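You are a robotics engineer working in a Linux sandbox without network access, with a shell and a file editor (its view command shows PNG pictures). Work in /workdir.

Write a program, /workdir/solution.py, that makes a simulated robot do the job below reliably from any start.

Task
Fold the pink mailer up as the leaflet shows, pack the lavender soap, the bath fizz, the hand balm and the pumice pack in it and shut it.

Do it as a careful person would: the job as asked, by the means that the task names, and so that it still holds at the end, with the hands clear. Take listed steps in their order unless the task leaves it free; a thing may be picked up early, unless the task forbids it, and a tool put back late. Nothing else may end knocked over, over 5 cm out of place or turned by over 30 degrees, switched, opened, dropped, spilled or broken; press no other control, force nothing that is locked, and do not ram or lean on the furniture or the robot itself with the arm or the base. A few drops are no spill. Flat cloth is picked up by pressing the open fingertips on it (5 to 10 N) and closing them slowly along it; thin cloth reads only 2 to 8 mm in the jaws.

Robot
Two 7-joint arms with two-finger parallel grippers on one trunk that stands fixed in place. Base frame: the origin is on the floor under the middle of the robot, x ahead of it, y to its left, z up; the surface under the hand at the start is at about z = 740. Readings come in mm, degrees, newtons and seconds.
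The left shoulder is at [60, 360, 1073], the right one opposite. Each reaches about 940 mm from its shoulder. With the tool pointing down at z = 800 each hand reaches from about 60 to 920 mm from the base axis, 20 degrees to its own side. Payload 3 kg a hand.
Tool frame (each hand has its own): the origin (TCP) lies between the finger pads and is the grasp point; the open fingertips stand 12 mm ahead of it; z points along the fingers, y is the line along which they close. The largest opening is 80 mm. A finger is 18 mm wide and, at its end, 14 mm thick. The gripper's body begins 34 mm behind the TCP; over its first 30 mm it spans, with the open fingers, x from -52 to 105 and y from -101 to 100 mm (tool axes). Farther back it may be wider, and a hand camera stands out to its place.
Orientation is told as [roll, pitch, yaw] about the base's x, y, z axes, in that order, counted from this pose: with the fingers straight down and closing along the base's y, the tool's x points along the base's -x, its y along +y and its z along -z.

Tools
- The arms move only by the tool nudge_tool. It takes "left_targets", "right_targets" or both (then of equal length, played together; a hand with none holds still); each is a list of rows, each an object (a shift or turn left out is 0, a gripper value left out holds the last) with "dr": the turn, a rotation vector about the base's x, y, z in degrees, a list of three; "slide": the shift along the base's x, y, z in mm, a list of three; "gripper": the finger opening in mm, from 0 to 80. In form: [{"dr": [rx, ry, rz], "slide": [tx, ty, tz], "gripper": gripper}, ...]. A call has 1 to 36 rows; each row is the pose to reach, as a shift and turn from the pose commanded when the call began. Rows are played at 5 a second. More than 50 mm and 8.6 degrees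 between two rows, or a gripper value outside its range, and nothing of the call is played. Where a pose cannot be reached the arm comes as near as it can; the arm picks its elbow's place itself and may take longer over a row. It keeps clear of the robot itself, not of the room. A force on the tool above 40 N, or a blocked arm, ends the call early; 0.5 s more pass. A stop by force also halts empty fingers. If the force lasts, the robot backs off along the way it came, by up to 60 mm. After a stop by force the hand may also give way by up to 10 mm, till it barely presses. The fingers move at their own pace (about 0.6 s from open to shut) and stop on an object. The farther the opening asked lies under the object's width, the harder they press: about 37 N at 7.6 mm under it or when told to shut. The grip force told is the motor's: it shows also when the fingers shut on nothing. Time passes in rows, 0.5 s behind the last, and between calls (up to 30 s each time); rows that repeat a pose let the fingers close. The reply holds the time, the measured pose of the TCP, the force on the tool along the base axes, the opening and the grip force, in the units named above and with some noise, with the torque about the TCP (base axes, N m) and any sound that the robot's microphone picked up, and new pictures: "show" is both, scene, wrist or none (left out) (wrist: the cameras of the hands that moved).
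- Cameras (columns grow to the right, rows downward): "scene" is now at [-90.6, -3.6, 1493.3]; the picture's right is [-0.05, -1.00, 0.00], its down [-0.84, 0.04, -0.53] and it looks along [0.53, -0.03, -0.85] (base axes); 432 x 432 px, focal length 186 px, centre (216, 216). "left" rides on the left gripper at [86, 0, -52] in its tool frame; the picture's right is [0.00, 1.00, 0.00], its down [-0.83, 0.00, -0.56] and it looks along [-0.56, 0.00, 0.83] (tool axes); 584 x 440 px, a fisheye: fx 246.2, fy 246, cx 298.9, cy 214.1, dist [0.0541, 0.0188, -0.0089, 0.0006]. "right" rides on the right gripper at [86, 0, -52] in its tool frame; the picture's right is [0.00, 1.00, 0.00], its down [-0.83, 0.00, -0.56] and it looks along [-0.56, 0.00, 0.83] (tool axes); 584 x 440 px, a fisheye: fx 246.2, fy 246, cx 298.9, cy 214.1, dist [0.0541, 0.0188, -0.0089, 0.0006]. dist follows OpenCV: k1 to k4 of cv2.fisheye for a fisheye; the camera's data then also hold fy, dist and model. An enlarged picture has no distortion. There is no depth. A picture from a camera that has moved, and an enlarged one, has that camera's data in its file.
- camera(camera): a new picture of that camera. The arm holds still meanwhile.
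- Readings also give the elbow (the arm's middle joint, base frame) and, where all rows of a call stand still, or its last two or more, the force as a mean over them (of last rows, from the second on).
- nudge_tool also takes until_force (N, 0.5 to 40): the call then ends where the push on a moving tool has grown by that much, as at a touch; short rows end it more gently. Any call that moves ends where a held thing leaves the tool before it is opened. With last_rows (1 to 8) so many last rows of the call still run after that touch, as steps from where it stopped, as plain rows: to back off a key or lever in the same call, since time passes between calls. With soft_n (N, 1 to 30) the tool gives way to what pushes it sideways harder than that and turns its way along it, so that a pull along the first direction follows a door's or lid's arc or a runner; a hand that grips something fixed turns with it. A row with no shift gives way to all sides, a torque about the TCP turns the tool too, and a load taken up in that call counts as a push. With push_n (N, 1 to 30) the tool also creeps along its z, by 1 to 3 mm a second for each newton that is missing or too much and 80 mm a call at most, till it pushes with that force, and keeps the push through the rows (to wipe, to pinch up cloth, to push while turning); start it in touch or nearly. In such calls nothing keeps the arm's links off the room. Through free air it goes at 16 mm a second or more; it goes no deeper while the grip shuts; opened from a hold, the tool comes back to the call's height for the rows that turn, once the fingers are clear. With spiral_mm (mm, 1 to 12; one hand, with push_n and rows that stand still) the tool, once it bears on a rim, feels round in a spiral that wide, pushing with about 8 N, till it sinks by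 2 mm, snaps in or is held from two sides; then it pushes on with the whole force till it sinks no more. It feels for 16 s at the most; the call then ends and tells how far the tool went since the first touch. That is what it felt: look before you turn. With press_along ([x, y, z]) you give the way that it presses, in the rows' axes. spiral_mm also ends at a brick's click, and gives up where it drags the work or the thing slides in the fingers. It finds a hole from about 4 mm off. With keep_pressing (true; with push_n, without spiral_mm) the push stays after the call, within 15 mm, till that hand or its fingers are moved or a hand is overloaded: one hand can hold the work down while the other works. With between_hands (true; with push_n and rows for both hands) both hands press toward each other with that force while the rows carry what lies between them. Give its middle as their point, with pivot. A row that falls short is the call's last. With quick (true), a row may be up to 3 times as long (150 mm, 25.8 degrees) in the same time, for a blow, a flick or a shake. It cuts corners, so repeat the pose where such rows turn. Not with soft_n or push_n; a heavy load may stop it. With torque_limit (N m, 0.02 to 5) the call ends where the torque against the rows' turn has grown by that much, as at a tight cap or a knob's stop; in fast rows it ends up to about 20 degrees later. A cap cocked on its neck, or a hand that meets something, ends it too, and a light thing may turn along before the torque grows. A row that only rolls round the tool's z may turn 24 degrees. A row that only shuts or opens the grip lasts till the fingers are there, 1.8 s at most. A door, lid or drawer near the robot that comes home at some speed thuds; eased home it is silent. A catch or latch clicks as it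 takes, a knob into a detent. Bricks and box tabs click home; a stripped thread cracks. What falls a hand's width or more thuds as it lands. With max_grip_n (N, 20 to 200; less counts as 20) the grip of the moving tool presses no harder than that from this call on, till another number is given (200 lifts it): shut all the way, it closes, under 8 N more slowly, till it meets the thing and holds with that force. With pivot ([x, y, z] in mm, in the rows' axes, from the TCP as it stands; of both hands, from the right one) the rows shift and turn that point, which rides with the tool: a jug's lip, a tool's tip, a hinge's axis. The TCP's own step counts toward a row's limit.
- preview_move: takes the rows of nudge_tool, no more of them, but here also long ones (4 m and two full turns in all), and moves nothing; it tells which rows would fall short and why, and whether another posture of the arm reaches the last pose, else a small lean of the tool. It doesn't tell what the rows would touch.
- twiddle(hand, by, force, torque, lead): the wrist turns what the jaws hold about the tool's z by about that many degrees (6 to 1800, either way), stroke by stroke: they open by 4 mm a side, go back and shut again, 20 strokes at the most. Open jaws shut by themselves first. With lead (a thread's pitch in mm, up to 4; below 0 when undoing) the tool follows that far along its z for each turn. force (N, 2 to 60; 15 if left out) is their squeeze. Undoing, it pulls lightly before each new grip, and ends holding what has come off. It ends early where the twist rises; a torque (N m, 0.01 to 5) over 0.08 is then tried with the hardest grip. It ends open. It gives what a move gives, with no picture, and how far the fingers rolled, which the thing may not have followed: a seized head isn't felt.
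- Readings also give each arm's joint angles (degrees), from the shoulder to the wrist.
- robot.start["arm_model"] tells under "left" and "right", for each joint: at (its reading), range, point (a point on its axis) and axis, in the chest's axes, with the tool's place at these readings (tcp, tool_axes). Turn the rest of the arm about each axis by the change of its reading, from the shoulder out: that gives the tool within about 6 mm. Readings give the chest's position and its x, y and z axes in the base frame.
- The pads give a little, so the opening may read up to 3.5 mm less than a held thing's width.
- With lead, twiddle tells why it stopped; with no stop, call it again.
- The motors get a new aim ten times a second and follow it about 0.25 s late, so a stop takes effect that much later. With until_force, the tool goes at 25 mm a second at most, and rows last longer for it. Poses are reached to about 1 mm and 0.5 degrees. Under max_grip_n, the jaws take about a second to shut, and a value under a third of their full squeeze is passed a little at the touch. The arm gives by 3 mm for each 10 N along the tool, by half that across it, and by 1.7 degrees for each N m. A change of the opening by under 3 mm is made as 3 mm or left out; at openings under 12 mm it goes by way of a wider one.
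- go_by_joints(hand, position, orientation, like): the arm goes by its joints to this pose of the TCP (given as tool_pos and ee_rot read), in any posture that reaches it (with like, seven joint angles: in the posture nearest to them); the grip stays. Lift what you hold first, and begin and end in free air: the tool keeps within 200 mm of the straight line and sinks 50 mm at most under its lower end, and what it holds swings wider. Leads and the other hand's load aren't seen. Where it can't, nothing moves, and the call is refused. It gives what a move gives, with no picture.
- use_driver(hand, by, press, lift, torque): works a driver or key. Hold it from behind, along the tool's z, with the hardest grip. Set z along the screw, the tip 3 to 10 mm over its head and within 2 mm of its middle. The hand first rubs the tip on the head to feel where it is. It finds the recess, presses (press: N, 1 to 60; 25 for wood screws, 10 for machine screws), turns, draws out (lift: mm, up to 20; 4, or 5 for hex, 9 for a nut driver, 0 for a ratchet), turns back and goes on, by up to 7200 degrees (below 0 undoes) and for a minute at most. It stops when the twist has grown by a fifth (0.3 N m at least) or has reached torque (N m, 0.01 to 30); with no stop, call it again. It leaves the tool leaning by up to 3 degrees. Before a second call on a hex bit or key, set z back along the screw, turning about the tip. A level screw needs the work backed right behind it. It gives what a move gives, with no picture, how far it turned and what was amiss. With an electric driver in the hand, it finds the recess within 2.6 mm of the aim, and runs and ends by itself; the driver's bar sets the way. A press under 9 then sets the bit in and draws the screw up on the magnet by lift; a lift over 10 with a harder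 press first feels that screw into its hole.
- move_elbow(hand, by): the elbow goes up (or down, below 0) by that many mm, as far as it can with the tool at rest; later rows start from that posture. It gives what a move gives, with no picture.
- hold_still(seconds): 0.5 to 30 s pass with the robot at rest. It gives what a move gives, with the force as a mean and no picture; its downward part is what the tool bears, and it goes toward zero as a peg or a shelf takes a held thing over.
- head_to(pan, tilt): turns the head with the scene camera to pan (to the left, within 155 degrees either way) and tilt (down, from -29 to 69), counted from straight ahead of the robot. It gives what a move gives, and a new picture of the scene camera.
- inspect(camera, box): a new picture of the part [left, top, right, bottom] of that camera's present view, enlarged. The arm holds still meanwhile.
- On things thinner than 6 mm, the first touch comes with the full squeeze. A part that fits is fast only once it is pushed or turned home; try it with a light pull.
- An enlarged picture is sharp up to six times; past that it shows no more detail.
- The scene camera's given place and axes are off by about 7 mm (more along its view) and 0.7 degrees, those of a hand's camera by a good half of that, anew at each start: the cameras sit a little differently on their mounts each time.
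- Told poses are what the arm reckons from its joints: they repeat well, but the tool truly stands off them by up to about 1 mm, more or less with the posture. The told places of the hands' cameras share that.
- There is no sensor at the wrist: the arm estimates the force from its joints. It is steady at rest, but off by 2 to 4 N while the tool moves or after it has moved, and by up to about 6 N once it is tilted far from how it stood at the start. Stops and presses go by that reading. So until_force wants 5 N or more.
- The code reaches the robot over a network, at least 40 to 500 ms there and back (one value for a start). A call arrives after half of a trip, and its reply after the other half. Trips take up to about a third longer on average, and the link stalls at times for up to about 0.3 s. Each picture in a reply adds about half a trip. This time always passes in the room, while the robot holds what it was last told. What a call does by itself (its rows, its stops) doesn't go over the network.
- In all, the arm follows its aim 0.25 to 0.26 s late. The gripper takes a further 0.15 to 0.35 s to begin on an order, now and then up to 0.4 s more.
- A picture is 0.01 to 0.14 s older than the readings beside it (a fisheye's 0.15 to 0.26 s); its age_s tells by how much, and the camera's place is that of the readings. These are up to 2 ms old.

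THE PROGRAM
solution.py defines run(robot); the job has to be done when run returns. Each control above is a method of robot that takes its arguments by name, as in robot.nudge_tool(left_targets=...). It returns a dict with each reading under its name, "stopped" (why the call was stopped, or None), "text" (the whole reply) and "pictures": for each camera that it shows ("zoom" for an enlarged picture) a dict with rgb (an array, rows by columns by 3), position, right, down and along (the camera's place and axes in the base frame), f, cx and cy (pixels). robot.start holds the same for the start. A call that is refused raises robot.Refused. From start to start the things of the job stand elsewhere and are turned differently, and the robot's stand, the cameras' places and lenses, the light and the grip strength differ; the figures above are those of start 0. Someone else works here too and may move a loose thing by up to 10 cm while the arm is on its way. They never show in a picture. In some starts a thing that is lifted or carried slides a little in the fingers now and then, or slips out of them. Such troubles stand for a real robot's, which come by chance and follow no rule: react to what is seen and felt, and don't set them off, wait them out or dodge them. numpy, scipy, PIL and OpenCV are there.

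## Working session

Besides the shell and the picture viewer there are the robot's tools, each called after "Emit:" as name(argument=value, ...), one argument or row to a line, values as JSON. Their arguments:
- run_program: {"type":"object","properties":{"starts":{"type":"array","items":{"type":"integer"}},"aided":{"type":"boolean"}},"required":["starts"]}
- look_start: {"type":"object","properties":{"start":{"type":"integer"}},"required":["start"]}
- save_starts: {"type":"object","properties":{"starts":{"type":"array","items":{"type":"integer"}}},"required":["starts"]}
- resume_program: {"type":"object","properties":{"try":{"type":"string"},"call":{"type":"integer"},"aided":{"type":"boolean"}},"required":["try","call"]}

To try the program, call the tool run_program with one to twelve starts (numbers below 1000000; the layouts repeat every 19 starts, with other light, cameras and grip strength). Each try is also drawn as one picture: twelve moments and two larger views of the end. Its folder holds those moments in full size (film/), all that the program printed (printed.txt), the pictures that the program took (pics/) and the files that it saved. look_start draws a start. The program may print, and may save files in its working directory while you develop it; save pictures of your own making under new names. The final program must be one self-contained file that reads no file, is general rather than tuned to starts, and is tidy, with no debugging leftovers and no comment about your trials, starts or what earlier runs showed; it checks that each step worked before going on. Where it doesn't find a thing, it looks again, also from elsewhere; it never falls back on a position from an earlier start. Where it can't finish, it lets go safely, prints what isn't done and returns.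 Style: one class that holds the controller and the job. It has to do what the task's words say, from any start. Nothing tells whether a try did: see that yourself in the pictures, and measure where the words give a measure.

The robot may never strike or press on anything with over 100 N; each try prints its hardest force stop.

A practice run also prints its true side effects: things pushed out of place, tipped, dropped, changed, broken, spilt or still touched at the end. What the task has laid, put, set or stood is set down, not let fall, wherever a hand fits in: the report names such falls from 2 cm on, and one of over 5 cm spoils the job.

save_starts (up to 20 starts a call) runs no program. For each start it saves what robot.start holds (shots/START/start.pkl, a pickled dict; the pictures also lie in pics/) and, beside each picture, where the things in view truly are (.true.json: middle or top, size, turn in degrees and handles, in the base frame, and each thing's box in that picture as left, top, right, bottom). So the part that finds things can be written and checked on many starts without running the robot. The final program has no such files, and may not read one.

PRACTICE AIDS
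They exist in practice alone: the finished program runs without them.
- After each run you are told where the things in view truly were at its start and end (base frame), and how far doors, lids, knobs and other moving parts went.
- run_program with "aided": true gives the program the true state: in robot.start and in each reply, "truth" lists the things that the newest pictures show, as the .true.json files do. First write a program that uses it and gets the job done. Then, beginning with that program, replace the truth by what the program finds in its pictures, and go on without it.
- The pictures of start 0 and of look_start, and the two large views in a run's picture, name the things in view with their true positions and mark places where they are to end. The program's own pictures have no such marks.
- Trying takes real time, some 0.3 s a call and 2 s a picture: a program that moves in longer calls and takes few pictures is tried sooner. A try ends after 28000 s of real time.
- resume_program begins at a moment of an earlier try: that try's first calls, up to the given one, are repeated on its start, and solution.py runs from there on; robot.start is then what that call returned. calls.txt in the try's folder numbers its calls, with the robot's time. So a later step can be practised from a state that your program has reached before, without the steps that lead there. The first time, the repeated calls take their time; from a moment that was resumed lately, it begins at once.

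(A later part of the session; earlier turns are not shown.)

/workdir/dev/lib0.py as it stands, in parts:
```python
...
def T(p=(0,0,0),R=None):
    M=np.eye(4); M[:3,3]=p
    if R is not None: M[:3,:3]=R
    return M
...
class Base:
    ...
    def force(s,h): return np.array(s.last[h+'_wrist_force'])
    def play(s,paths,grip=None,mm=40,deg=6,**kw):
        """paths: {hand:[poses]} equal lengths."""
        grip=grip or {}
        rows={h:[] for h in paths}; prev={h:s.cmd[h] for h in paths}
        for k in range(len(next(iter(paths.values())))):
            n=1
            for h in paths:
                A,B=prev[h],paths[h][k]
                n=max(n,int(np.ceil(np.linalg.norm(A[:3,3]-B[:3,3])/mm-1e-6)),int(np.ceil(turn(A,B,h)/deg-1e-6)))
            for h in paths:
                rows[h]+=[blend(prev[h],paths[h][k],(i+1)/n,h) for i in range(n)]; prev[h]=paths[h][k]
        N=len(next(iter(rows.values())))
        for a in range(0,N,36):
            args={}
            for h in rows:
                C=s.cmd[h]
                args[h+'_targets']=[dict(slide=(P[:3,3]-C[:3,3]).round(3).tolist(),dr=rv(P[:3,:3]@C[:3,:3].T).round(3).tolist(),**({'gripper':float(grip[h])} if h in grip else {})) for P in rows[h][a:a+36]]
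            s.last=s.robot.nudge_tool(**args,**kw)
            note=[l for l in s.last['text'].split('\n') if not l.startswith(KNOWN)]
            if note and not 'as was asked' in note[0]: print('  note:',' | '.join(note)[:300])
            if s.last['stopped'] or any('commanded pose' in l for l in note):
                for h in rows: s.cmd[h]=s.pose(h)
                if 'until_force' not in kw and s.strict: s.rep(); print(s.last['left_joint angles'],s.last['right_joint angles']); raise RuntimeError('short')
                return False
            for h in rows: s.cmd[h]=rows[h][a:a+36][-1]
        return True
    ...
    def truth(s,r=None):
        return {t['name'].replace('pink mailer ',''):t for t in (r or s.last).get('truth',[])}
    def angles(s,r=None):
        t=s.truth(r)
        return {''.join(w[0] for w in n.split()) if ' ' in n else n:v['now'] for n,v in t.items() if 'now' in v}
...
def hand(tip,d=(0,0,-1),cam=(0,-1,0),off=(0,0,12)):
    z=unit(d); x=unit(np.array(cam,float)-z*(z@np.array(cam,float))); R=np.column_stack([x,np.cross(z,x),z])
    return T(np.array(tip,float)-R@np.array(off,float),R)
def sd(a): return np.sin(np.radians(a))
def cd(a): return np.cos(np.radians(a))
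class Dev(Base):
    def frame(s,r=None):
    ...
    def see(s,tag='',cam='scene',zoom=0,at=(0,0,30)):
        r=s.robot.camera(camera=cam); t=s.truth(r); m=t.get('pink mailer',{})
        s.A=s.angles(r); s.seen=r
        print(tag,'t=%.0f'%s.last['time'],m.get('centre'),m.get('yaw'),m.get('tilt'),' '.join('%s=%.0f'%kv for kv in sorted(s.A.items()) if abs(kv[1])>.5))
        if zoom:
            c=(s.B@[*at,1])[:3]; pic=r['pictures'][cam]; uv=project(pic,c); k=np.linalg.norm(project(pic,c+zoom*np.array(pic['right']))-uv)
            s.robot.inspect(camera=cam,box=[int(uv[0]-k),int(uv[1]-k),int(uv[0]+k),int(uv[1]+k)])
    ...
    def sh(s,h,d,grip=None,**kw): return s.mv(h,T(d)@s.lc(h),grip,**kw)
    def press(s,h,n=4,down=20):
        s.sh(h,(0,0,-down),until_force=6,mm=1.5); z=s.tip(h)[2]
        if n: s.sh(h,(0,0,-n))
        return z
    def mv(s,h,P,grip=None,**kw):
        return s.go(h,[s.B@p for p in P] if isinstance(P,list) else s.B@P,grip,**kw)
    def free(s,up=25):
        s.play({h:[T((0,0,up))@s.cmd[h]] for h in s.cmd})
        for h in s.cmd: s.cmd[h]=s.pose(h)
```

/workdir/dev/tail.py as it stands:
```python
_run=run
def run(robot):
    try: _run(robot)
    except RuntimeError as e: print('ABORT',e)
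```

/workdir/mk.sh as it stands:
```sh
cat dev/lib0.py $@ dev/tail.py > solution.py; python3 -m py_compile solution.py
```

```bash
cd /workdir; cat dev/e6.py; echo ------; cat dev/e7.py; cat dev/sheet.py; cat dev/frames.json
```

```text
def run(robot):
    b=Dev(robot); B=b.frame()
    dR=(0,-sd(26),-cd(26)); X=-28
    off=(0,14,12)
    Hp=lambda y,z,t: hand((X,y,z),(0,sd(t),-cd(t)),cam=(-1,0,0),off=off)
    b.play({'right':[B@hand((-10,70,60),dR,(0,1,0))],'left':[B@Hp(-150,100,3)]},{'left':0,'right':80})
    b.mv('right',hand((-10,70,12),dR,(0,1,0)))
    b.press('right',7); b.st('hold','right')
    def log(tag):
        A=b.angles(); F=b.B[:3,:3].T@b.force('left')
        print('  ',tag,'at',b.tip('left',off)[1:].round(1),'F',F[1:].round(1),'fw',A.get('fw'),'bw',A.get('bw'))
    b.mv('left',[Hp(-115,30,0),Hp(-115,5,0)]); b.see('a'); b.frame(b.seen)
    def P(a):
        r=161.6-5.5-a*.08; z=.5+r*sd(a)
        return Hp(51.6-r*cd(a),z,min(1.8*(z-.5),20+.45*z,48))
    b.mv('left',[Hp(-114,1.5,0),Hp(-113,.5,0),P(0),P(0)],mm=4); log('0')
    b.mv('left',[P(a) for a in np.arange(0,5.1,.5)]+[P(a) for a in np.arange(6,15.1,1.5)],mm=4); log('15')
    b.mv('left',[P(a) for a in np.arange(16,25.1,1.5)],mm=4); log('25')
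    for k in range(3): b.sh('left',(0,5*sd(56),-5*cd(56)),mm=2); log('in')
    b.see('',cam='left',zoom=40,at=b.tip('left',off))
    b.sh('right',(0,0,40),mm=4); log('unheld')
    b.mv('right',hand((-10,10,46),dR,(0,1,0))); b.frame()
    y0,z0=b.tip('left',off)[1:]
    t=38
    Q=lambda a: Hp(-51.6-58.4*cd(a)-1.4*sd(a)+12*sd(t),1.4+58.4*sd(a)-1.4*cd(a)-12*cd(t),t) if a<52 else Hp(-51.6-46*cd(a)-1.4*sd(a),1.4+46*sd(a)-1.4*cd(a),t)
    b.play({'right':[b.B@hand((-10,10,18),dR,(0,1,0)),b.B@hand((-10,10,-1),dR,(0,1,0))],'left':[b.B@Hp(-85,38,40),b.B@Q(50)]},mm=3); log('reheld'); b.st('hold','right')
    if b.angles()['fw']<20: raise RuntimeError('no')
    for goal in (60,80,100):
        b.mv('left',[Q(a) for a in np.arange(55,goal+1,5)]); log(goal)
        b.mv('left',[Q(a) for a in np.arange(goal-5,34,-5)]); log('back at 35')
    b.sh('left',(0,-30,0)); b.see('released'); robot.hold_still(seconds=10); b.see('10s')
------
def run(robot):
    b=Dev(robot); b.free(); b.see('a'); B=b.frame(b.seen)
    dR=(0,-sd(26),-cd(26)); X=-28
    b.mv('right',hand((-20,100,12),dR,(0,1,0))); b.press('right',7)
    def Q(a,r=47):
        t=np.interp(a,[40,90,130,170],[38,30,15,0])
        return hand((X,-51.6-r*cd(a)-1.4*sd(a),1.4+r*sd(a)-1.4*cd(a)),(0,sd(t),-cd(t)),off=(-7.5,0,11.5))
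    def log(tag):
        A=b.angles(); F=b.B[:3,:3].T@b.force('left')
        print('  ',tag,'F',F[1:].round(1),'fw',A.get('fw'),'bw',A.get('bw'),b.truth()['pink mailer']['centre'])
    b.mv('left',[hand((X,-150,60)),T((0,-30,0))@Q(45)]); a0=45
    for goal in (100,125,150,165,176):
        b.mv('left',[Q(a) for a in np.arange(a0,goal,5)]+[Q(goal)]); log(goal)
        a0=goal*.5-5
        b.mv('left',[Q(a) for a in np.arange(goal-5,a0,-8)]+[T((0,-8,0))@Q(a0)]); log('back'); b.frame()
    b.see('',zoom=130)
    robot.hold_still(seconds=30); b.see('30s')
    b.mv('left',[hand((X,-90,90)),hand((X,-25,90))])
    for goal in (60,30):
        R=lambda a: hand((X,-51.6-47*cd(a)+1.4*sd(a),1.4+47*sd(a)+1.4*cd(a)),off=(7.5,0,11.5))
        b.mv('left',[R(a) for a in np.arange(105,goal-1,-5)]); log('rev %d'%goal)
        b.mv('left',[R(a) for a in np.arange(goal,110,10)]); log('back')
import sys,glob,cv2,numpy as np
d=sorted(glob.glob('runs/*'))[-1] if sys.argv[1]=='-' else glob.glob('runs/%s_*'%sys.argv[1])[0]
fs=sorted(glob.glob(d+'/pics/*_zoom.png'))
size=int(sys.argv[2]) if len(sys.argv)>2 else 400
cols=int(sys.argv[3]) if len(sys.argv)>3 else 4
if len(sys.argv)>4: fs=eval('fs[%s]'%sys.argv[4])
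ims=[]
for f in fs:
    im=cv2.imread(f); im=cv2.resize(im,(size,size),interpolation=cv2.INTER_AREA); cv2.putText(im,f.split('/')[-1][:-9],(3,14),0,.5,(0,255,255),1); ims.append(im)
cols=min(cols,len(ims))
while len(ims)%cols: ims.append(ims[0]*0)
cv2.imwrite('pics/sheet.png',np.vstack([np.hstack(ims[i:i+cols]) for i in range(0,len(ims),cols)]))
print(d,len(fs))
[[568.6198056513551, 50.84032649202166, 107.42561374163652], [458.2006232514064, -13.473614200839446, -99.01548133691156], [485.43866576715175, 47.9956310564392, 122.18137669326914], [475.4564829228207, -18.49189777415843, -60.275083754796185], [484.9917274665361, 14.262958552729893, -156.29412701173626], [631.0311214746406, 36.277907627276306, 65.77533160140707], [506.1741892952433, 131.76185614510743, 99.95189612937604], [640.7814272421244, 55.80035810042246, 115.91577471604975], [509.21943694359004, 28.27692339900831, -33.78147036507866], [452.4755380300532, 72.33127632864569, -115.48611931979454], [342.75273762832546, -81.42757785177443, -103.2881593250117], [482.20075178787783, -3.9812360833681186, -88.19438931117115], [492.95759009886024, -81.935339202283, 107.12797739764676], [585.7612328743439, 15.338854398564408, -122.41738774054971], [576.3812828223439, -142.730621216297, 58.64638157923597], [414.05947322434696, 93.24386253675533, 154.0547653216481], [490.94240706748434, -85.28720810428628, -154.21787532062788], [539.3859512977123, 59.446976043491375, -72.63559919086404], [391.76690990137746, 54.46980548166642, -87.57884820501235]]
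```

View /workdir/start0/pics/000_scene.png

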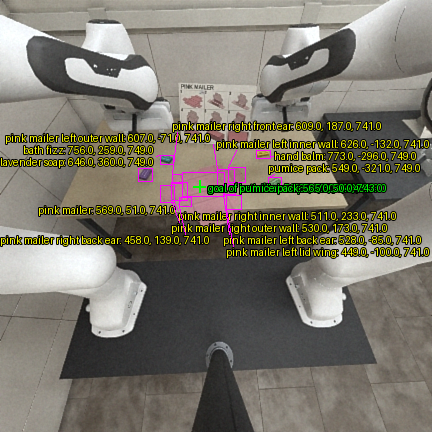

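View /workdir/pics/survey.png

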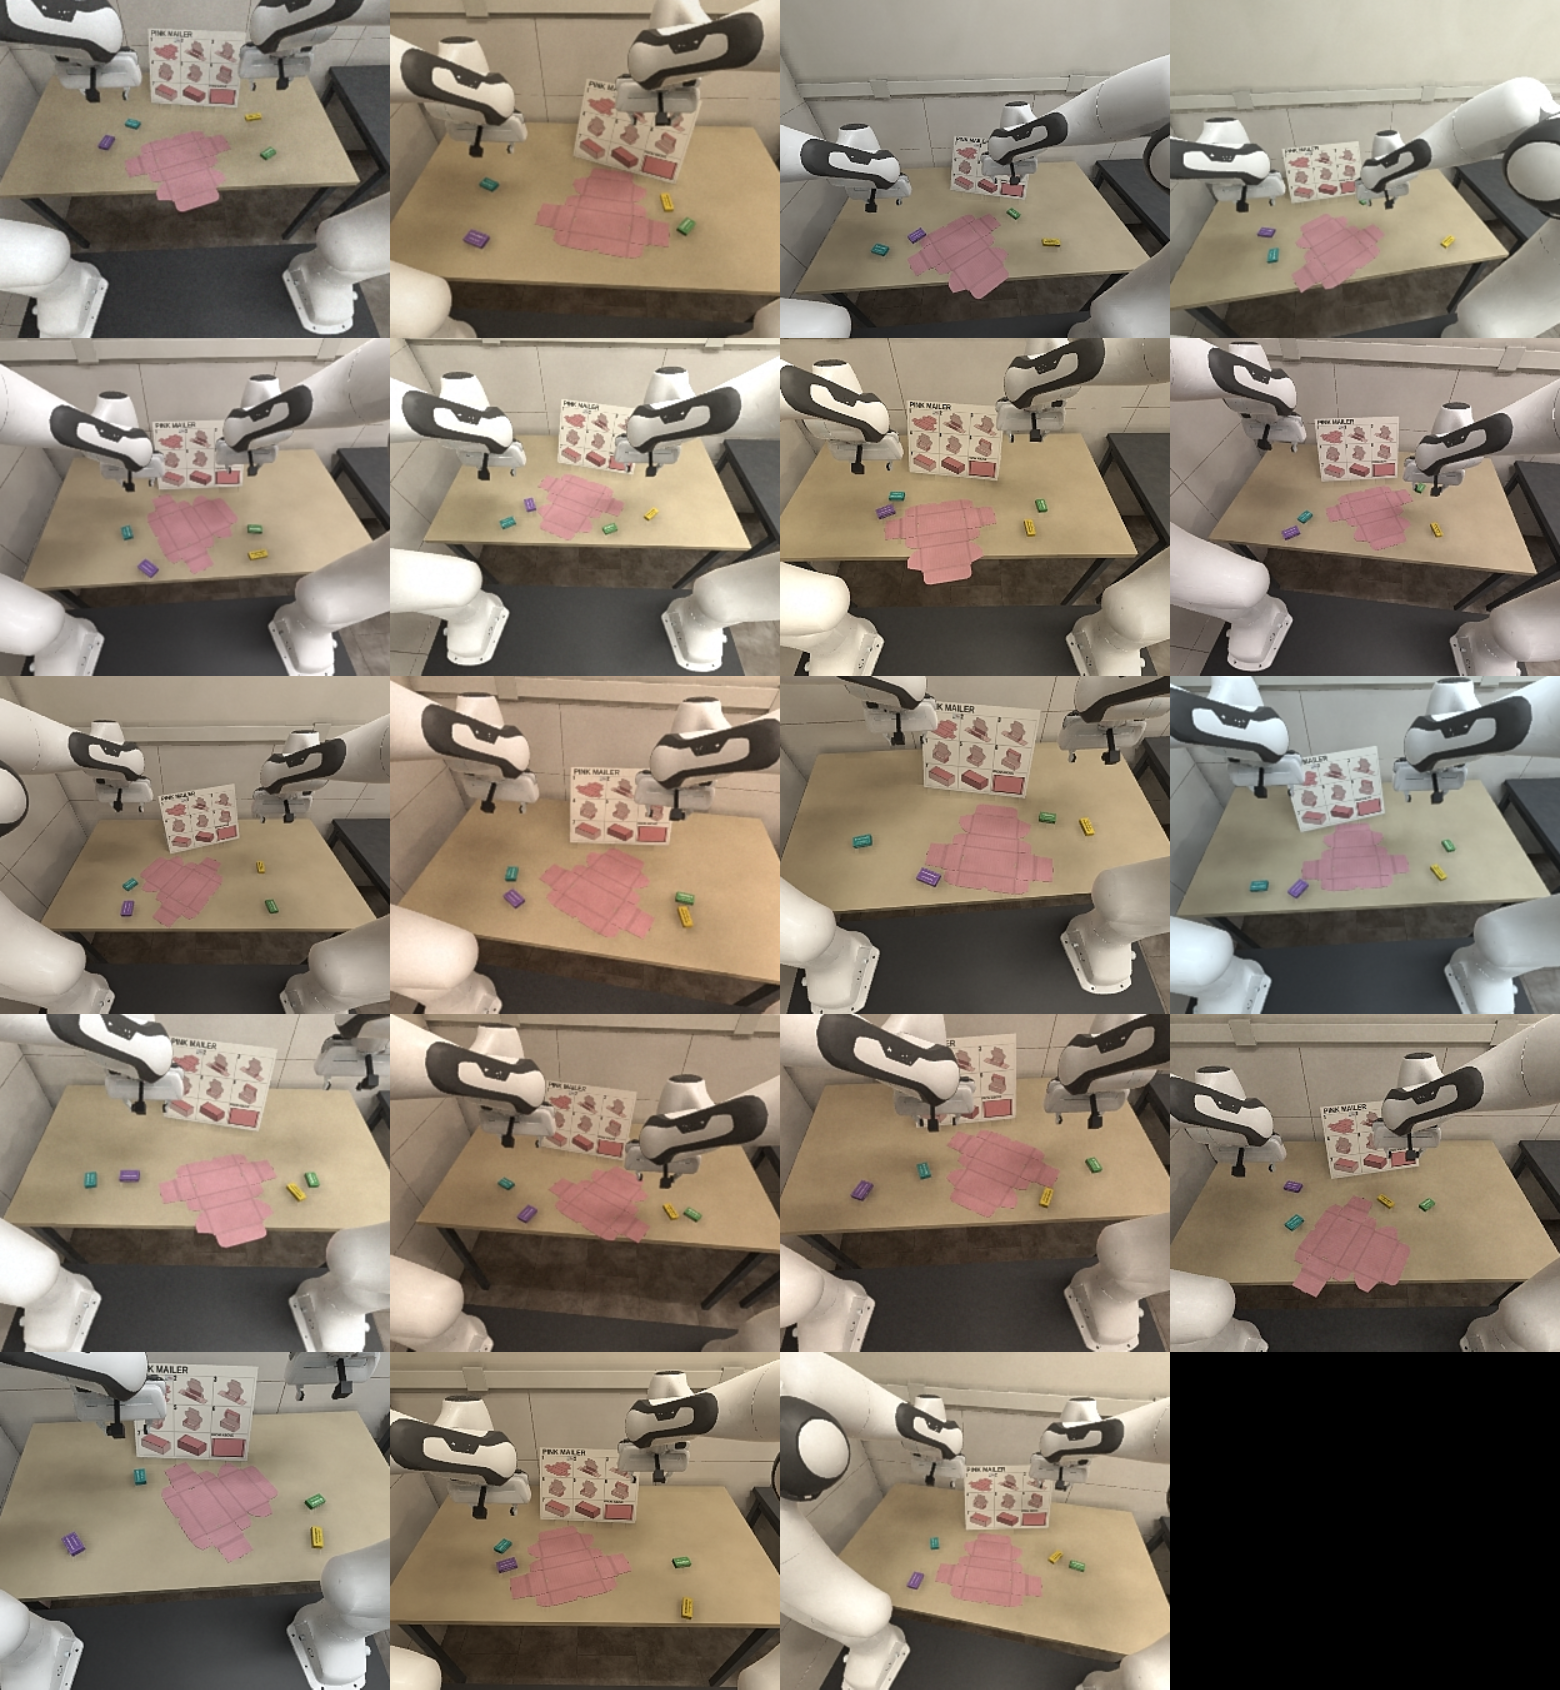

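```bash
cd /workdir; ls pics; cat shots/11/pics/000_scene.true.json | head -c 5000; ls runs/003_start0/pics runs/002_start1/pics
```

```text
hands.png
leaf.png
rect.png
sheet.png
survey.png
{"time_s": 0.0, "things": [{"name": "pink mailer", "centre": [482.0, -4.0, 741.0], "size": [196.0, 103.0, 3.0], "yaw": -88.0, "tilt": 0, "foot_top_z": [740.0, 743.0], "box": [190, 204, 229, 222]}, {"name": "lavender soap", "centre": [384.0, 219.0, 749.0], "size": [70.0, 44.0, 18.0], "yaw": 143.0, "tilt": 0, "foot_top_z": [740.0, 758.0], "box": [154, 222, 171, 238]}, {"name": "pink mailer inside", "top": [486.0, -4.0, 743.0], "size": [152.0, 76.0], "yaw": -88.0}, {"name": "bath fizz", "centre": [403.0, 371.0, 749.0], "size": [62.0, 40.0, 18.0], "yaw": -88.0, "tilt": 0, "foot_top_z": [740.0, 758.0], "box": [124, 223, 139, 233]}, {"name": "hand balm", "centre": [430.0, -338.0, 749.0], "size": [72.0, 30.0, 18.0], "yaw": -157.0, "tilt": 0, "foot_top_z": [740.0, 758.0], "box": [268, 210, 282, 224]}, {"name": "pumice pack", "centre": [571.0, -418.0, 749.0], "size": [60.0, 36.0, 18.0], "yaw": -167.0, "tilt": 0, "foot_top_z": [740.0, 758.0], "box": [277, 191, 289, 201]}, {"name": "pink mailer right inner wall", "centre": [488.0, -195.0, 741.0], "handles": [[489.0, -216.0, 741.0]], "moves": "turns", "axis": [-1.0, -0.03, 0.0], "pivot": [487.0, -167.0, 741.0], "now": -0.0, "shut_open": [90.0, 0.0], "box": [238, 203, 252, 218]}, {"name": "pink mailer right wall top", "centre": [487.0, -164.0, 741.0], "moves": "turns", "axis": [-1.0, -0.03, 0.0], "pivot": [487.0, -160.0, 741.0], "now": -0.0, "shut_open": [90.0, 0.0]}, {"name": "pink mailer right outer wall", "centre": [486.0, -132.0, 741.0], "moves": "turns", "axis": [-1.0, -0.03, 0.0], "pivot": [485.0, -102.0, 741.0], "now": -0.0, "shut_open": [90.0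, 0.0], "box": [226, 203, 240, 220]}, {"name": "pink mailer left inner wall", "centre": [476.0, 187.0, 741.0], "handles": [[476.0, 208.0, 741.0]], "moves": "turns", "axis": [1.0, 0.03, 0.0], "pivot": [477.0, 159.0, 741.0], "now": -0.0, "shut_open": [90.0, 0.0], "box": [165, 207, 177, 223]}, {"name": "pink mailer left wall top", "centre": [477.0, 156.0, 741.0], "moves": "turns", "axis": [1.0, 0.03, 0.0], "pivot": [478.0, 152.0, 741.0], "now": -0.0, "shut_open": [90.0, 0.0]}, {"name": "pink mailer right back ear", "centre": [565.0, -119.0, 741.0], "handles": [[562.0, -136.0, 741.0]], "moves": "turns", "axis": [-1.0, -0.03, 0.0], "pivot": [567.0, -96.0, 741.0], "now": 0.0, "shut_open": [90.0, 0.0], "box": [224, 196, 234, 203]}, {"name": "pink mailer right front ear", "centre": [407.0, -124.0, 741.0], "handles": [[411.0, -141.0, 741.0]], "moves": "turns", "axis": [-1.0, -0.03, 0.0], "pivot": [404.0, -101.0, 741.0], "now": -0.0, "shut_open": [90.0, 0.0], "box": [228, 219, 238, 229]}, {"name": "pink mailer left back ear", "centre": [558.0, 116.0, 741.0], "handles": [[553.0, 133.0, 741.0]], "moves": "turns", "axis": [1.0, 0.03, 0.0], "pivot": [561.0, 93.0, 741.0], "now": 0.0, "shut_open": [90.0, 0.0], "box": [181, 198, 190, 206]}, {"name": "pink mailer left outer wall", "centre": [478.0, 123.0, 741.0], "moves": "turns", "axis": [1.0, 0.03, 0.0], "pivot": [479.0, 94.0, 741.0], "now": -0.0, "shut_open": [90.0, 0.0], "box": [178, 206, 190, 223]}, {"name": "pink mailer left lid wing", "centre": [639.0, 109.0, 741.0], "handles": [[648.0, 129.0, 741.0]], "moves": "turns", "axis": [1.0, 0.03, 0.0], "pivot": [637.0, 88.0, 741.0], "now": 0.0, "shut_open": [90.0, 0.0], "box": [183, 186, 192, 198]}]}runs/002_start1/pics:
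000_left.json
000_left.png
000_right.json
000_right.png
000_scene.json
000_scene.png

runs/003_start0/pics:
000_left.json
000_left.png
000_right.json
000_right.png
000_scene.json
000_scene.png
001_zoom.json
001_zoom.png
002_zoom.json
002_zoom.png
003_zoom.json
003_zoom.png
004_zoom.json
004_zoom.png
005_zoom.json
005_zoom.png
006_zoom.json
006_zoom.png
007_zoom.json
007_zoom.png
008_left.json
008_left.png
008_scene.json
008_scene.png
009_zoom.json
009_zoom.png
010_zoom.json
010_zoom.png
011_zoom.json
011_zoom.png
012_zoom.json
012_zoom.png
013_zoom.json
013_zoom.png
```

View /workdir/pics/leaf.png

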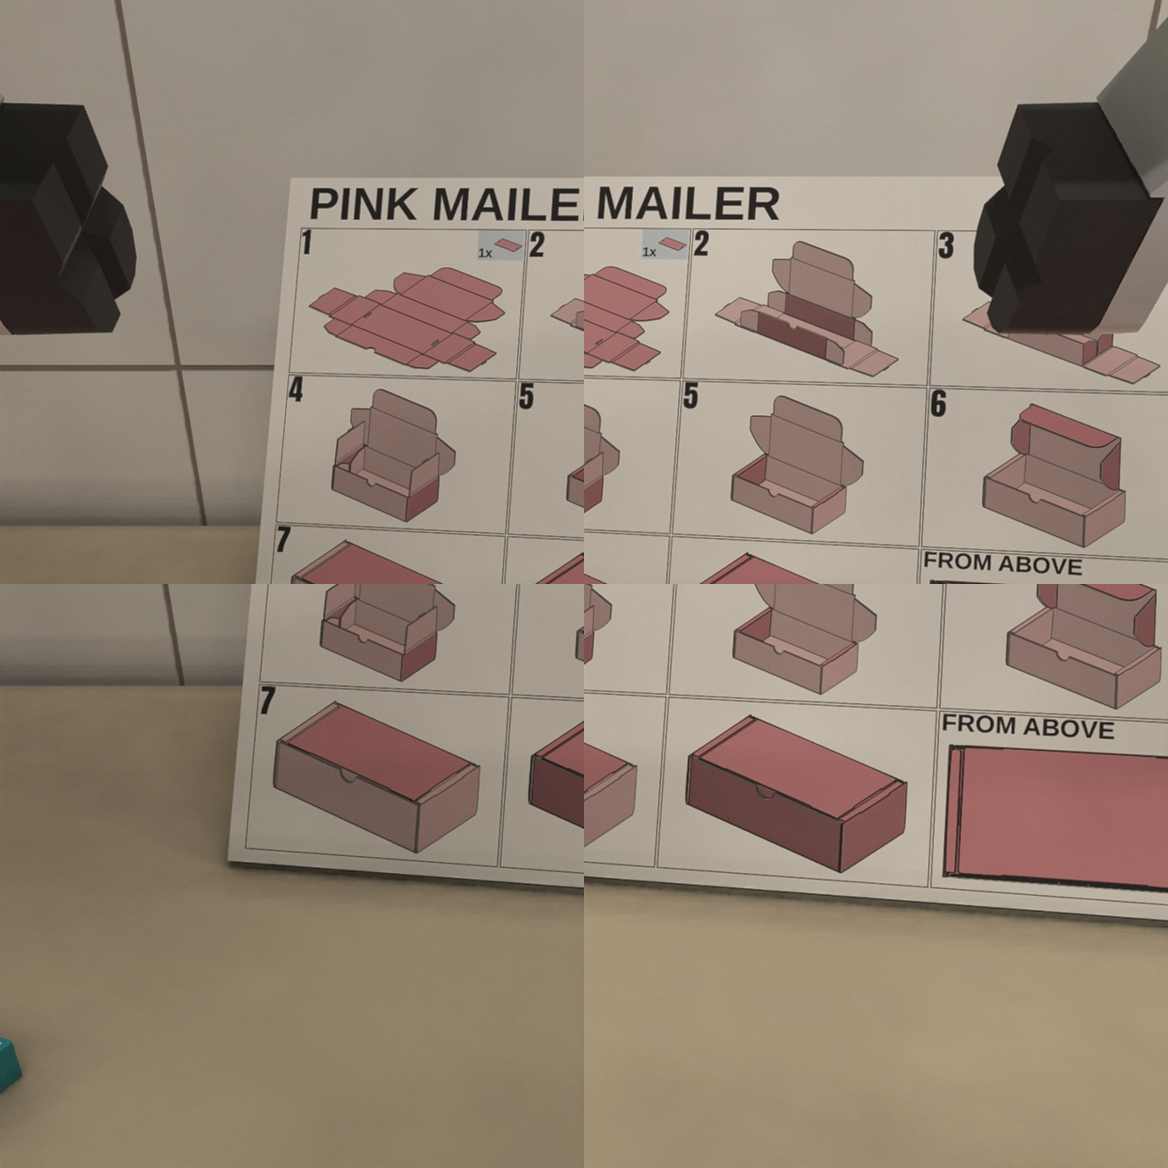

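View /workdir/pics/rect.png

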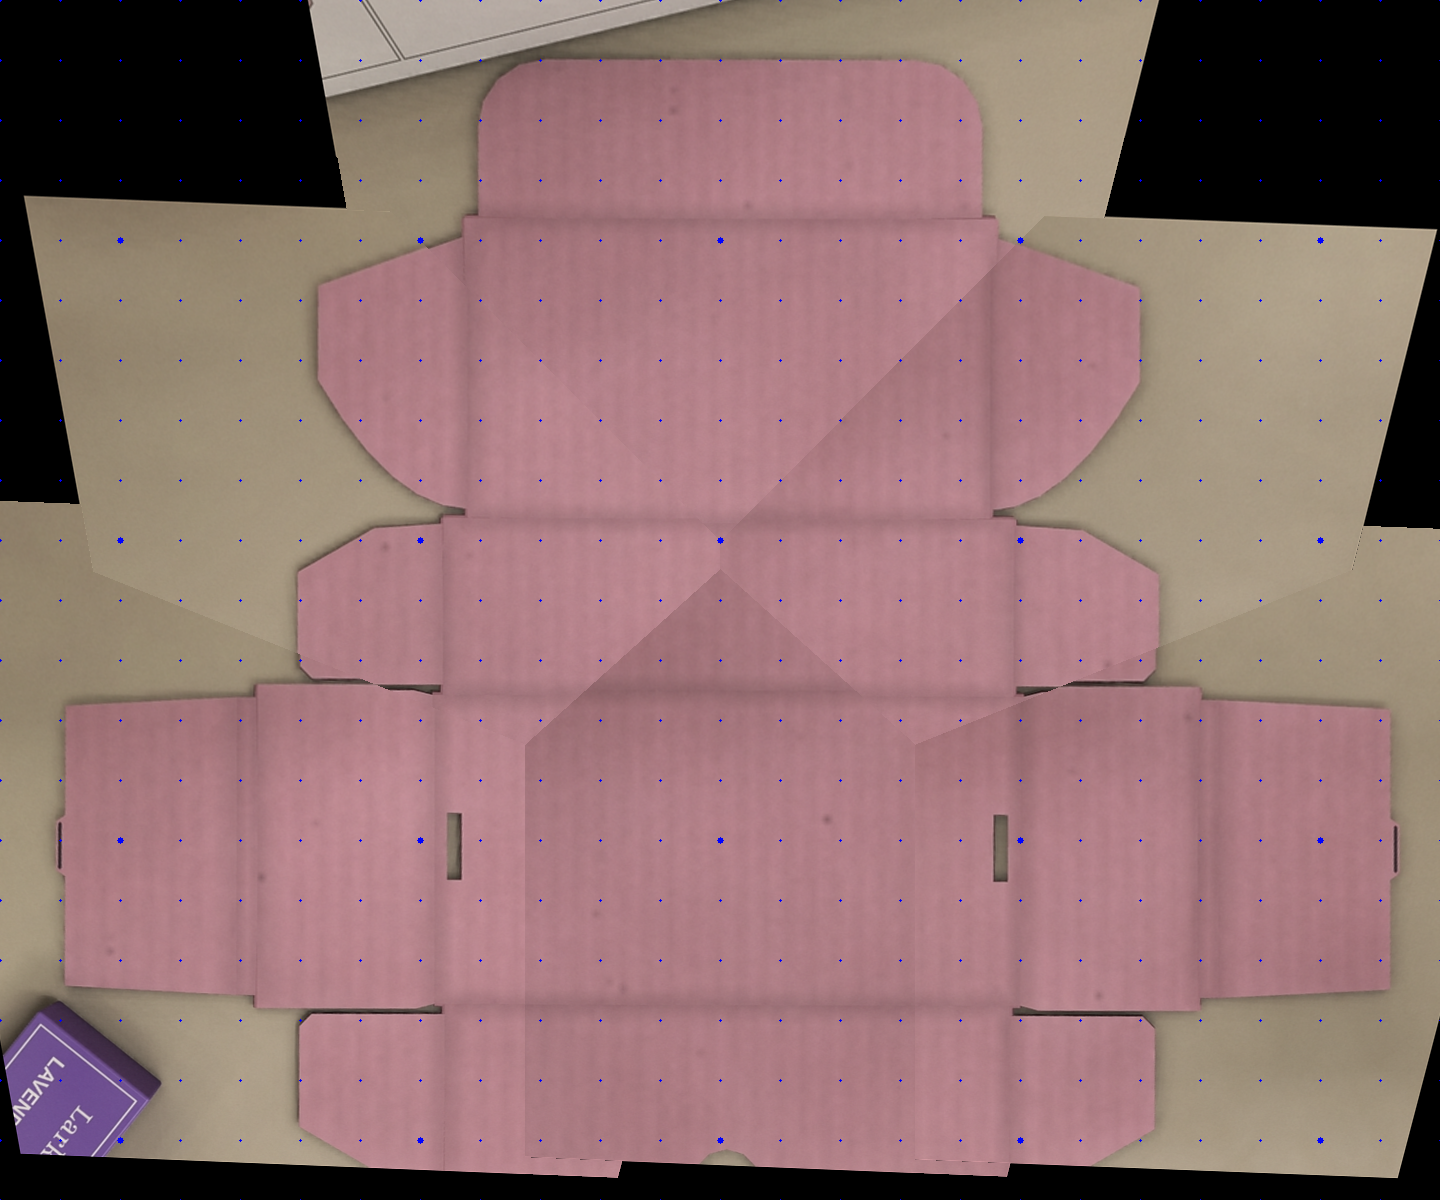

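View /workdir/pics/hands.png

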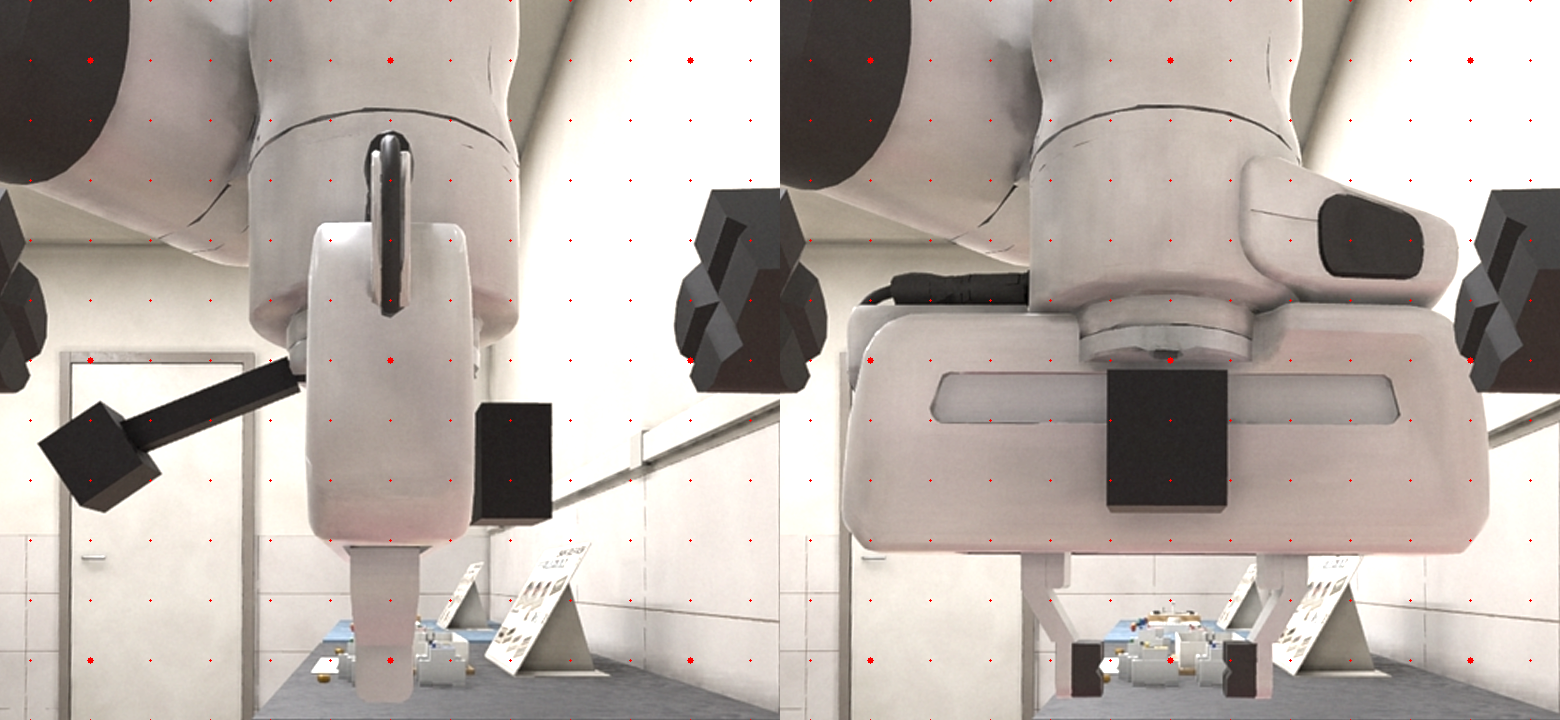

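```bash
cd /workdir; tail -12 runs/022_start11/calls.txt | cut -c1-150; tail -22 runs/022_start11/printed.txt | cut -c1-200
cat > dev/e8.py <<'E'
def run(robot):
    b=Dev(robot); b.free(); b.see('a'); B=b.frame(b.seen)
    dR=(0,-sd(26),-cd(26)); X=-28
    b.mv('right',hand((-20,16,14),dR,(0,1,0))); b.press('right',7)
    def Q(a,r=47):
        t=np.interp(a,[40,90,130,170],[38,30,20,10])
        return hand((X,-51.6-r*cd(a)-1.4*sd(a),1.4+r*sd(a)-1.4*cd(a)),(0,sd(t),-cd(t)),off=(-7.5,0,11.5))
    def log(tag):
        A=b.angles(); F=b.B[:3,:3].T@b.force('left')
        print('  ',tag,'F',F[1:].round(1),'fw',A.get('fw'),'bw',A.get('bw'),b.truth()['pink mailer']['centre'])
    b.mv('left',[hand((X,-150,60)),T((0,-30,0))@Q(45)]); a0=45
    for goal in (100,125,150,165,176):
        b.mv('left',[Q(a) for a in np.arange(a0,goal,8)]+[Q(goal)],mm=10); log(goal); b.frame()
        a0=goal*.5-5
        b.mv('left',[Q(a) for a in np.arange(goal-5,a0,-12)]+[T((0,-8,0))@Q(a0)]); log('back'); b.frame()
    b.see('',zoom=130)
    robot.hold_still(seconds=30); b.see('30s')
    b.mv('left',[hand((X,-90,90))]); b.sh('right',(0,20,80)); b.see('end')
E
sh mk.sh dev/e8.py
```

```text
16 32.4 s nudge_tool
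17 36.8 s nudge_tool
18 38.1 s nudge_tool
19 39.9 s nudge_tool
20 42.1 s nudge_tool
21 44.7 s nudge_tool
22 47.6 s nudge_tool
23 51.2 s nudge_tool
24 52.2 s nudge_tool
25 52.5 s camera
26 63.5 s hold_still
27 63.9 s camera
hold right tip [-9.8 70.8  6.5] F [ 4.  -2.  15.9] w 80.1 
a t=13 [483.0, -4.0, 742.0] -88.0 0 
   0 at [-106.3    0.7] F [-6.3  1.9] fw -0.0 bw -0.0
   15 at [-99.8  42.4] F [-5.8  2.1] fw 5.3 bw 12.5
   25 at [-90.9  67.2] F [-8.5  2.2] fw 7.5 bw 20.8
   in at [-89.5  66.1] F [-14.4   5.5] fw 8.6 bw 20.2
   in at [-80.3  61.8] F [-3.   0.1] fw 5.9 bw 22.5
   in at [-76.4  58.1] F [-1.1  0.1] fw 5.4 bw 22.7
 t=27 [493.0, -4.0, 762.0] -88.0 23 bw=23 fw=5 low=2
   unheld at [-76.   57.7] F [ 0.4 -0.3] fw 2.7 bw 12.8
   reheld at [-82.9  35.4] F [ 0.7 -3.7] fw 38.5 bw 3.1
hold right tip [-11.2  10.    7.1] F [ 3.2 -2.2 21.9] w 79.8 bw=3 fw=38 lid=-3 low=1 row=1
   60 at [-76.3  41.3] F [-3.4 -1.4] fw 48.5 bw 2.6
   back at 35 at [-93.   24.9] F [ 0.3 -0.1] fw 24.8 bw 2.6
   80 at [-63.4  47.5] F [-4.8  2.7] fw 64.2 bw 2.6
   back at 35 at [-92.8  24.6] F [1.1 1. ] fw 30.2 bw 2.6
   100 at [-46.8  49.2] F [-4.6  4.3] fw 83.5 bw 2.6
   back at 35 at [-93.6  24.9] F [-0.2  0.7] fw 40.6 bw 2.6
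released t=52 [508.0, -2.0, 741.0] -88.0 0 bw=3 fw=41 lid=-3 low=1 row=1
10s t=52 [508.0, -2.0, 741.0] -88.0 0 bw=3 fw=41 lid=-3 low=1 row=1
```

Emit:
resume_program(
  try="022_start11",
  call=27,
  aided=true,
)

```text
start 11: the program ran to its end; ended at 141 s after 23 calls; force stops 0; side effects: none; picture: runs/024_start11/film.png
truly, at the start (base frame, mm): pink mailer middle [482.0, -4.0, 741.0], turned -88.0 degrees; lavender soap middle [384.0, 219.0, 749.0], turned 143.0 degrees; pink mailer inside top [486.0, -4.0, 743.0], turned -88.0 degrees; bath fizz middle [403.0, 371.0, 749.0], turned -88.0 degrees; hand balm middle [430.0, -338.0, 749.0], turned -157.0 degrees; pumice pack middle [571.0, -418.0, 749.0], turned -167.0 degrees; pink mailer right inner wall middle [488.0, -195.0, 741.0], turned to -0.0 degrees (shut 90.0, open 0.0); pink mailer right wall top middle [487.0, -164.0, 741.0], turned to -0.0 degrees (shut 90.0, open 0.0); pink mailer right outer wall middle [486.0, -132.0, 741.0], turned to -0.0 degrees (shut 90.0, open 0.0); pink mailer left inner wall middle [476.0, 187.0, 741.0], turned to -0.0 degrees (shut 90.0, open 0.0); pink mailer left wall top middle [477.0, 156.0, 741.0], turned to -0.0 degrees (shut 90.0, open 0.0); pink mailer right back ear middle [565.0, -119.0, 741.0], turned to 0.0 degrees (shut 90.0, open 0.0); pink mailer right front ear middle [407.0, -124.0, 741.0], turned to -0.0 degrees (shut 90.0, open 0.0); pink mailer left back ear middle [558.0, 116.0, 741.0], turned to 0.0 degrees (shut 90.0, open 0.0); pink mailer left outer wall middle [478.0, 123.0, 741.0], turned to -0.0 degrees (shut 90.0, open 0.0); pink mailer left lid wing middle [639.0, 109.0, 741.0], turned to 0.0 degrees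 (shut 90.0, open 0.0)
truly, at the end (base frame, mm): pink mailer middle [510.0, -2.0, 746.0], turned -88.0 degrees; lavender soap middle [384.0, 219.0, 749.0], turned 143.0 degrees; pink mailer inside top [514.0, -2.0, 747.0], turned -88.0 degrees; bath fizz middle [403.0, 371.0, 749.0], turned -88.0 degrees; hand balm middle [430.0, -338.0, 749.0], turned -157.0 degrees; pumice pack middle [571.0, -418.0, 749.0], turned -167.0 degrees; pink mailer back wall middle [591.0, 1.0, 742.0], turned to 5.6 degrees (shut 90.0, open 0.0); pink mailer front wall middle [452.0, -5.0, 777.0], turned to 71.9 degrees (shut 90.0, open 0.0); pink mailer left back ear middle [585.0, 118.0, 742.0], turned to 0.0 degrees (shut 90.0, open 0.0); pink mailer left front ear middle [448.0, 113.0, 776.0], turned to -0.0 degrees (shut 90.0, open 0.0); pink mailer left outer wall middle [505.0, 125.0, 746.0], turned to 0.3 degrees (shut 90.0, open 0.0); pink mailer lid middle [669.0, 4.0, 742.0], turned to -1.7 degrees (shut 90.0, open 0.0); pink mailer left wall top middle [504.0, 157.0, 746.0], turned to -0.0 degrees (shut 90.0, open 0.0); pink mailer right back ear middle [594.0, -117.0, 742.0], turned to 0.0 degrees (shut 90.0, open 0.0); pink mailer left lid wing middle [666.0, 112.0, 742.0], turned to 0.0 degrees (shut 90.0, open 0.0); pink mailer right outer wall middle [515.0, -130.0, 746.0], turned to 0.3 degrees (shut 90.0, open 0.0)
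truly, parts that move: pink mailer right inner wall turns from 90 (shut) to 0 (open) degrees: -0 at the start, -0 to -0 on the way, -0 at the end; pink mailer right wall top turns from 90 (shut) to 0 (open) degrees: -0 at the start, -0 to -0 on the way, -0 at the end; pink mailer right outer wall turns from 90 (shut) to 0 (open) degrees: -0 at the start, -0 to 0.6 on the way, 0.3 at the end; pink mailer left inner wall turns from 90 (shut) to 0 (open) degrees: -0 at the start, -0 to -0 on the way, -0 at the end; pink mailer left wall top turns from 90 (shut) to 0 (open) degrees: -0 at the start, -0 to -0 on the way, -0 at the end; pink mailer right back ear turns from 90 (shut) to 0 (open) degrees: 0 at the start, 0 to 0 on the way, 0 at the end; pink mailer right front ear turns from 90 (shut) to 0 (open) degrees: -0 at the start, -0 to -0 on the way, 0 at the end; pink mailer left back ear turns from 90 (shut) to 0 (open) degrees: 0 at the start, 0 to 0 on the way, 0 at the end
a t=65 [508.0, -3.0, 745.0] -88.0 4 bw=6 fw=40 lid=-2 low=1 row=1
   100 F [-2.7  1.4] fw 98.4 bw 2.7 [510.0, -2.0, 741.0]
   back F [0.3 0.6] fw 48.8 bw 2.7 [510.0, -2.0, 741.0]
   125 F [-4.5  0.7] fw 123.9 bw 2.7 [510.0, -2.0, 741.0]
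   back F [1.5 0.3] fw 63.0 bw 2.7 [510.0, -2.0, 741.0]
  note: left hand out of reach, approached as far as the arm can: row 11 (row 11: the arm would meet the other arm; short by 6.0 mm and 2.0 degrees)
   150 F [-2.4  2.4] fw 130.8 bw 2.7 [510.0, -2.0, 741.0]
   back F [1.  0.7] fw 68.8 bw 2.7 [510.0, -2.0, 741.0]
  note: left hand out of reach, approached as far as the arm can: row 12 (row 12: the arm would meet the other arm; short by 6.0 mm and 2.0 degrees)
   165 F [-1.4  3.5] fw 130.9 bw 2.7 [510.0, -2.0, 741.0]
   back F [0.7 2. ] fw 72.0 bw 2.7 [510.0, -2.0, 741.0]
  note: left hand out of reach, approached as far as the arm can: row 13 (row 13: the arm would meet the other arm; short by 6.0 mm and 1.0 degrees)
   176 F [0.4 0.7] fw 72.0 bw 2.7 [510.0, -2.0, 741.0]
   back F [0.6 0.5] fw 72.0 bw 2.7 [510.0, -2.0, 741.0]
 t=104 [510.0, -2.0, 741.0] -88.0 0 bw=3 fw=72 lid=-3
30s t=104 [510.0, -2.0, 741.0] -88.0 0 bw=3 fw=72 lid=-3
end t=140 [510.0, -2.0, 746.0] -88.0 4 bw=6 fw=72 lid=-2
```

```bash
cd /workdir; cat runs/024_start11/calls.txt | tail -24 | tr '\n' ';'
sed -i "s/any('commanded pose' in l for l in note)/any('commanded pose' in l or 'out of reach' in l for l in note)/" dev/lib0.py
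cat > dev/e8.py <<'E'
def run(robot):
    b=Dev(robot); b.free(); b.see('a'); B=b.frame(b.seen)
    dR=(0,-sd(26),-cd(26)); X=-28
    b.mv('right',hand((-20,22,14),dR,(0,1,0))); b.press('right',7)
    def Q(a,r=47):
        t=np.interp(a,[40,90,130,170],[38,30,20,10])
        return hand((X,-51.6-r*cd(a)-1.4*sd(a),1.4+r*sd(a)-1.4*cd(a)),(0,sd(t),-cd(t)),off=(-7.5,0,11.5))
    def log(tag):
        A=b.angles(); F=b.B[:3,:3].T@b.force('left')
        print('  ',tag,'F',F[1:].round(1),'fw',A.get('fw'),'bw',A.get('bw'),b.truth()['pink mailer']['centre'])
    b.mv('left',[hand((X,-150,90)),T((0,-30,0))@Q(60)]); a0=60
    def cyc(goal,dwell,a0=62):
        b.mv('left',[Q(a) for a in np.arange(a0,goal,10)]+[Q(goal)],mm=12); log(goal)
        if dwell: b.last=robot.hold_still(seconds=dwell); log('dwell')
        b.mv('left',[Q(a) for a in np.arange(goal-10,a0,-12)]+[T((0,-8,0))@Q(a0)]); log('back'); b.frame()
    cyc(124,0); cyc(124,0); cyc(124,20); cyc(124,0)
    b.mv('left',[Q(a) for a in np.arange(65,126,10)],mm=12); log(125)
    b.sh('right',(0,0,20)); log('unheld'); b.sh('right',(0,60,60)); b.frame()
    b.mv('left',[Q(a,47-(a-125)*.1) for a in np.arange(125,151,5)],mm=12); log(150)
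    b.mv('left',[Q(a,47-(a-125)*.1) for a in np.arange(150,171,5)],mm=12); log(170)
    b.mv('left',[Q(a) for a in np.arange(165,70,-10)],mm=12); log('back')
    b.see('end',zoom=130)
E
sh mk.sh dev/e8.py
```

```text
27 63.9 s camera;28 65.1 s nudge_tool;29 65.5 s camera;30 66.8 s nudge_tool;31 69.4 s nudge_tool;32 70.5 s nudge_tool;33 76.1 s nudge_tool;34 79.0 s nudge_tool;35 81.1 s nudge_tool;36 84.2 s nudge_tool;37 86.4 s nudge_tool;38 89.5 s nudge_tool;39 91.9 s nudge_tool;40 95.3 s nudge_tool;41 97.8 s nudge_tool;42 101.3 s nudge_tool;43 104.4 s nudge_tool;44 104.8 s camera;45 105.4 s inspect;46 136.4 s hold_still;47 136.7 s camera;48 138.9 s nudge_tool;49 140.3 s nudge_tool;50 140.7 s camera;
```

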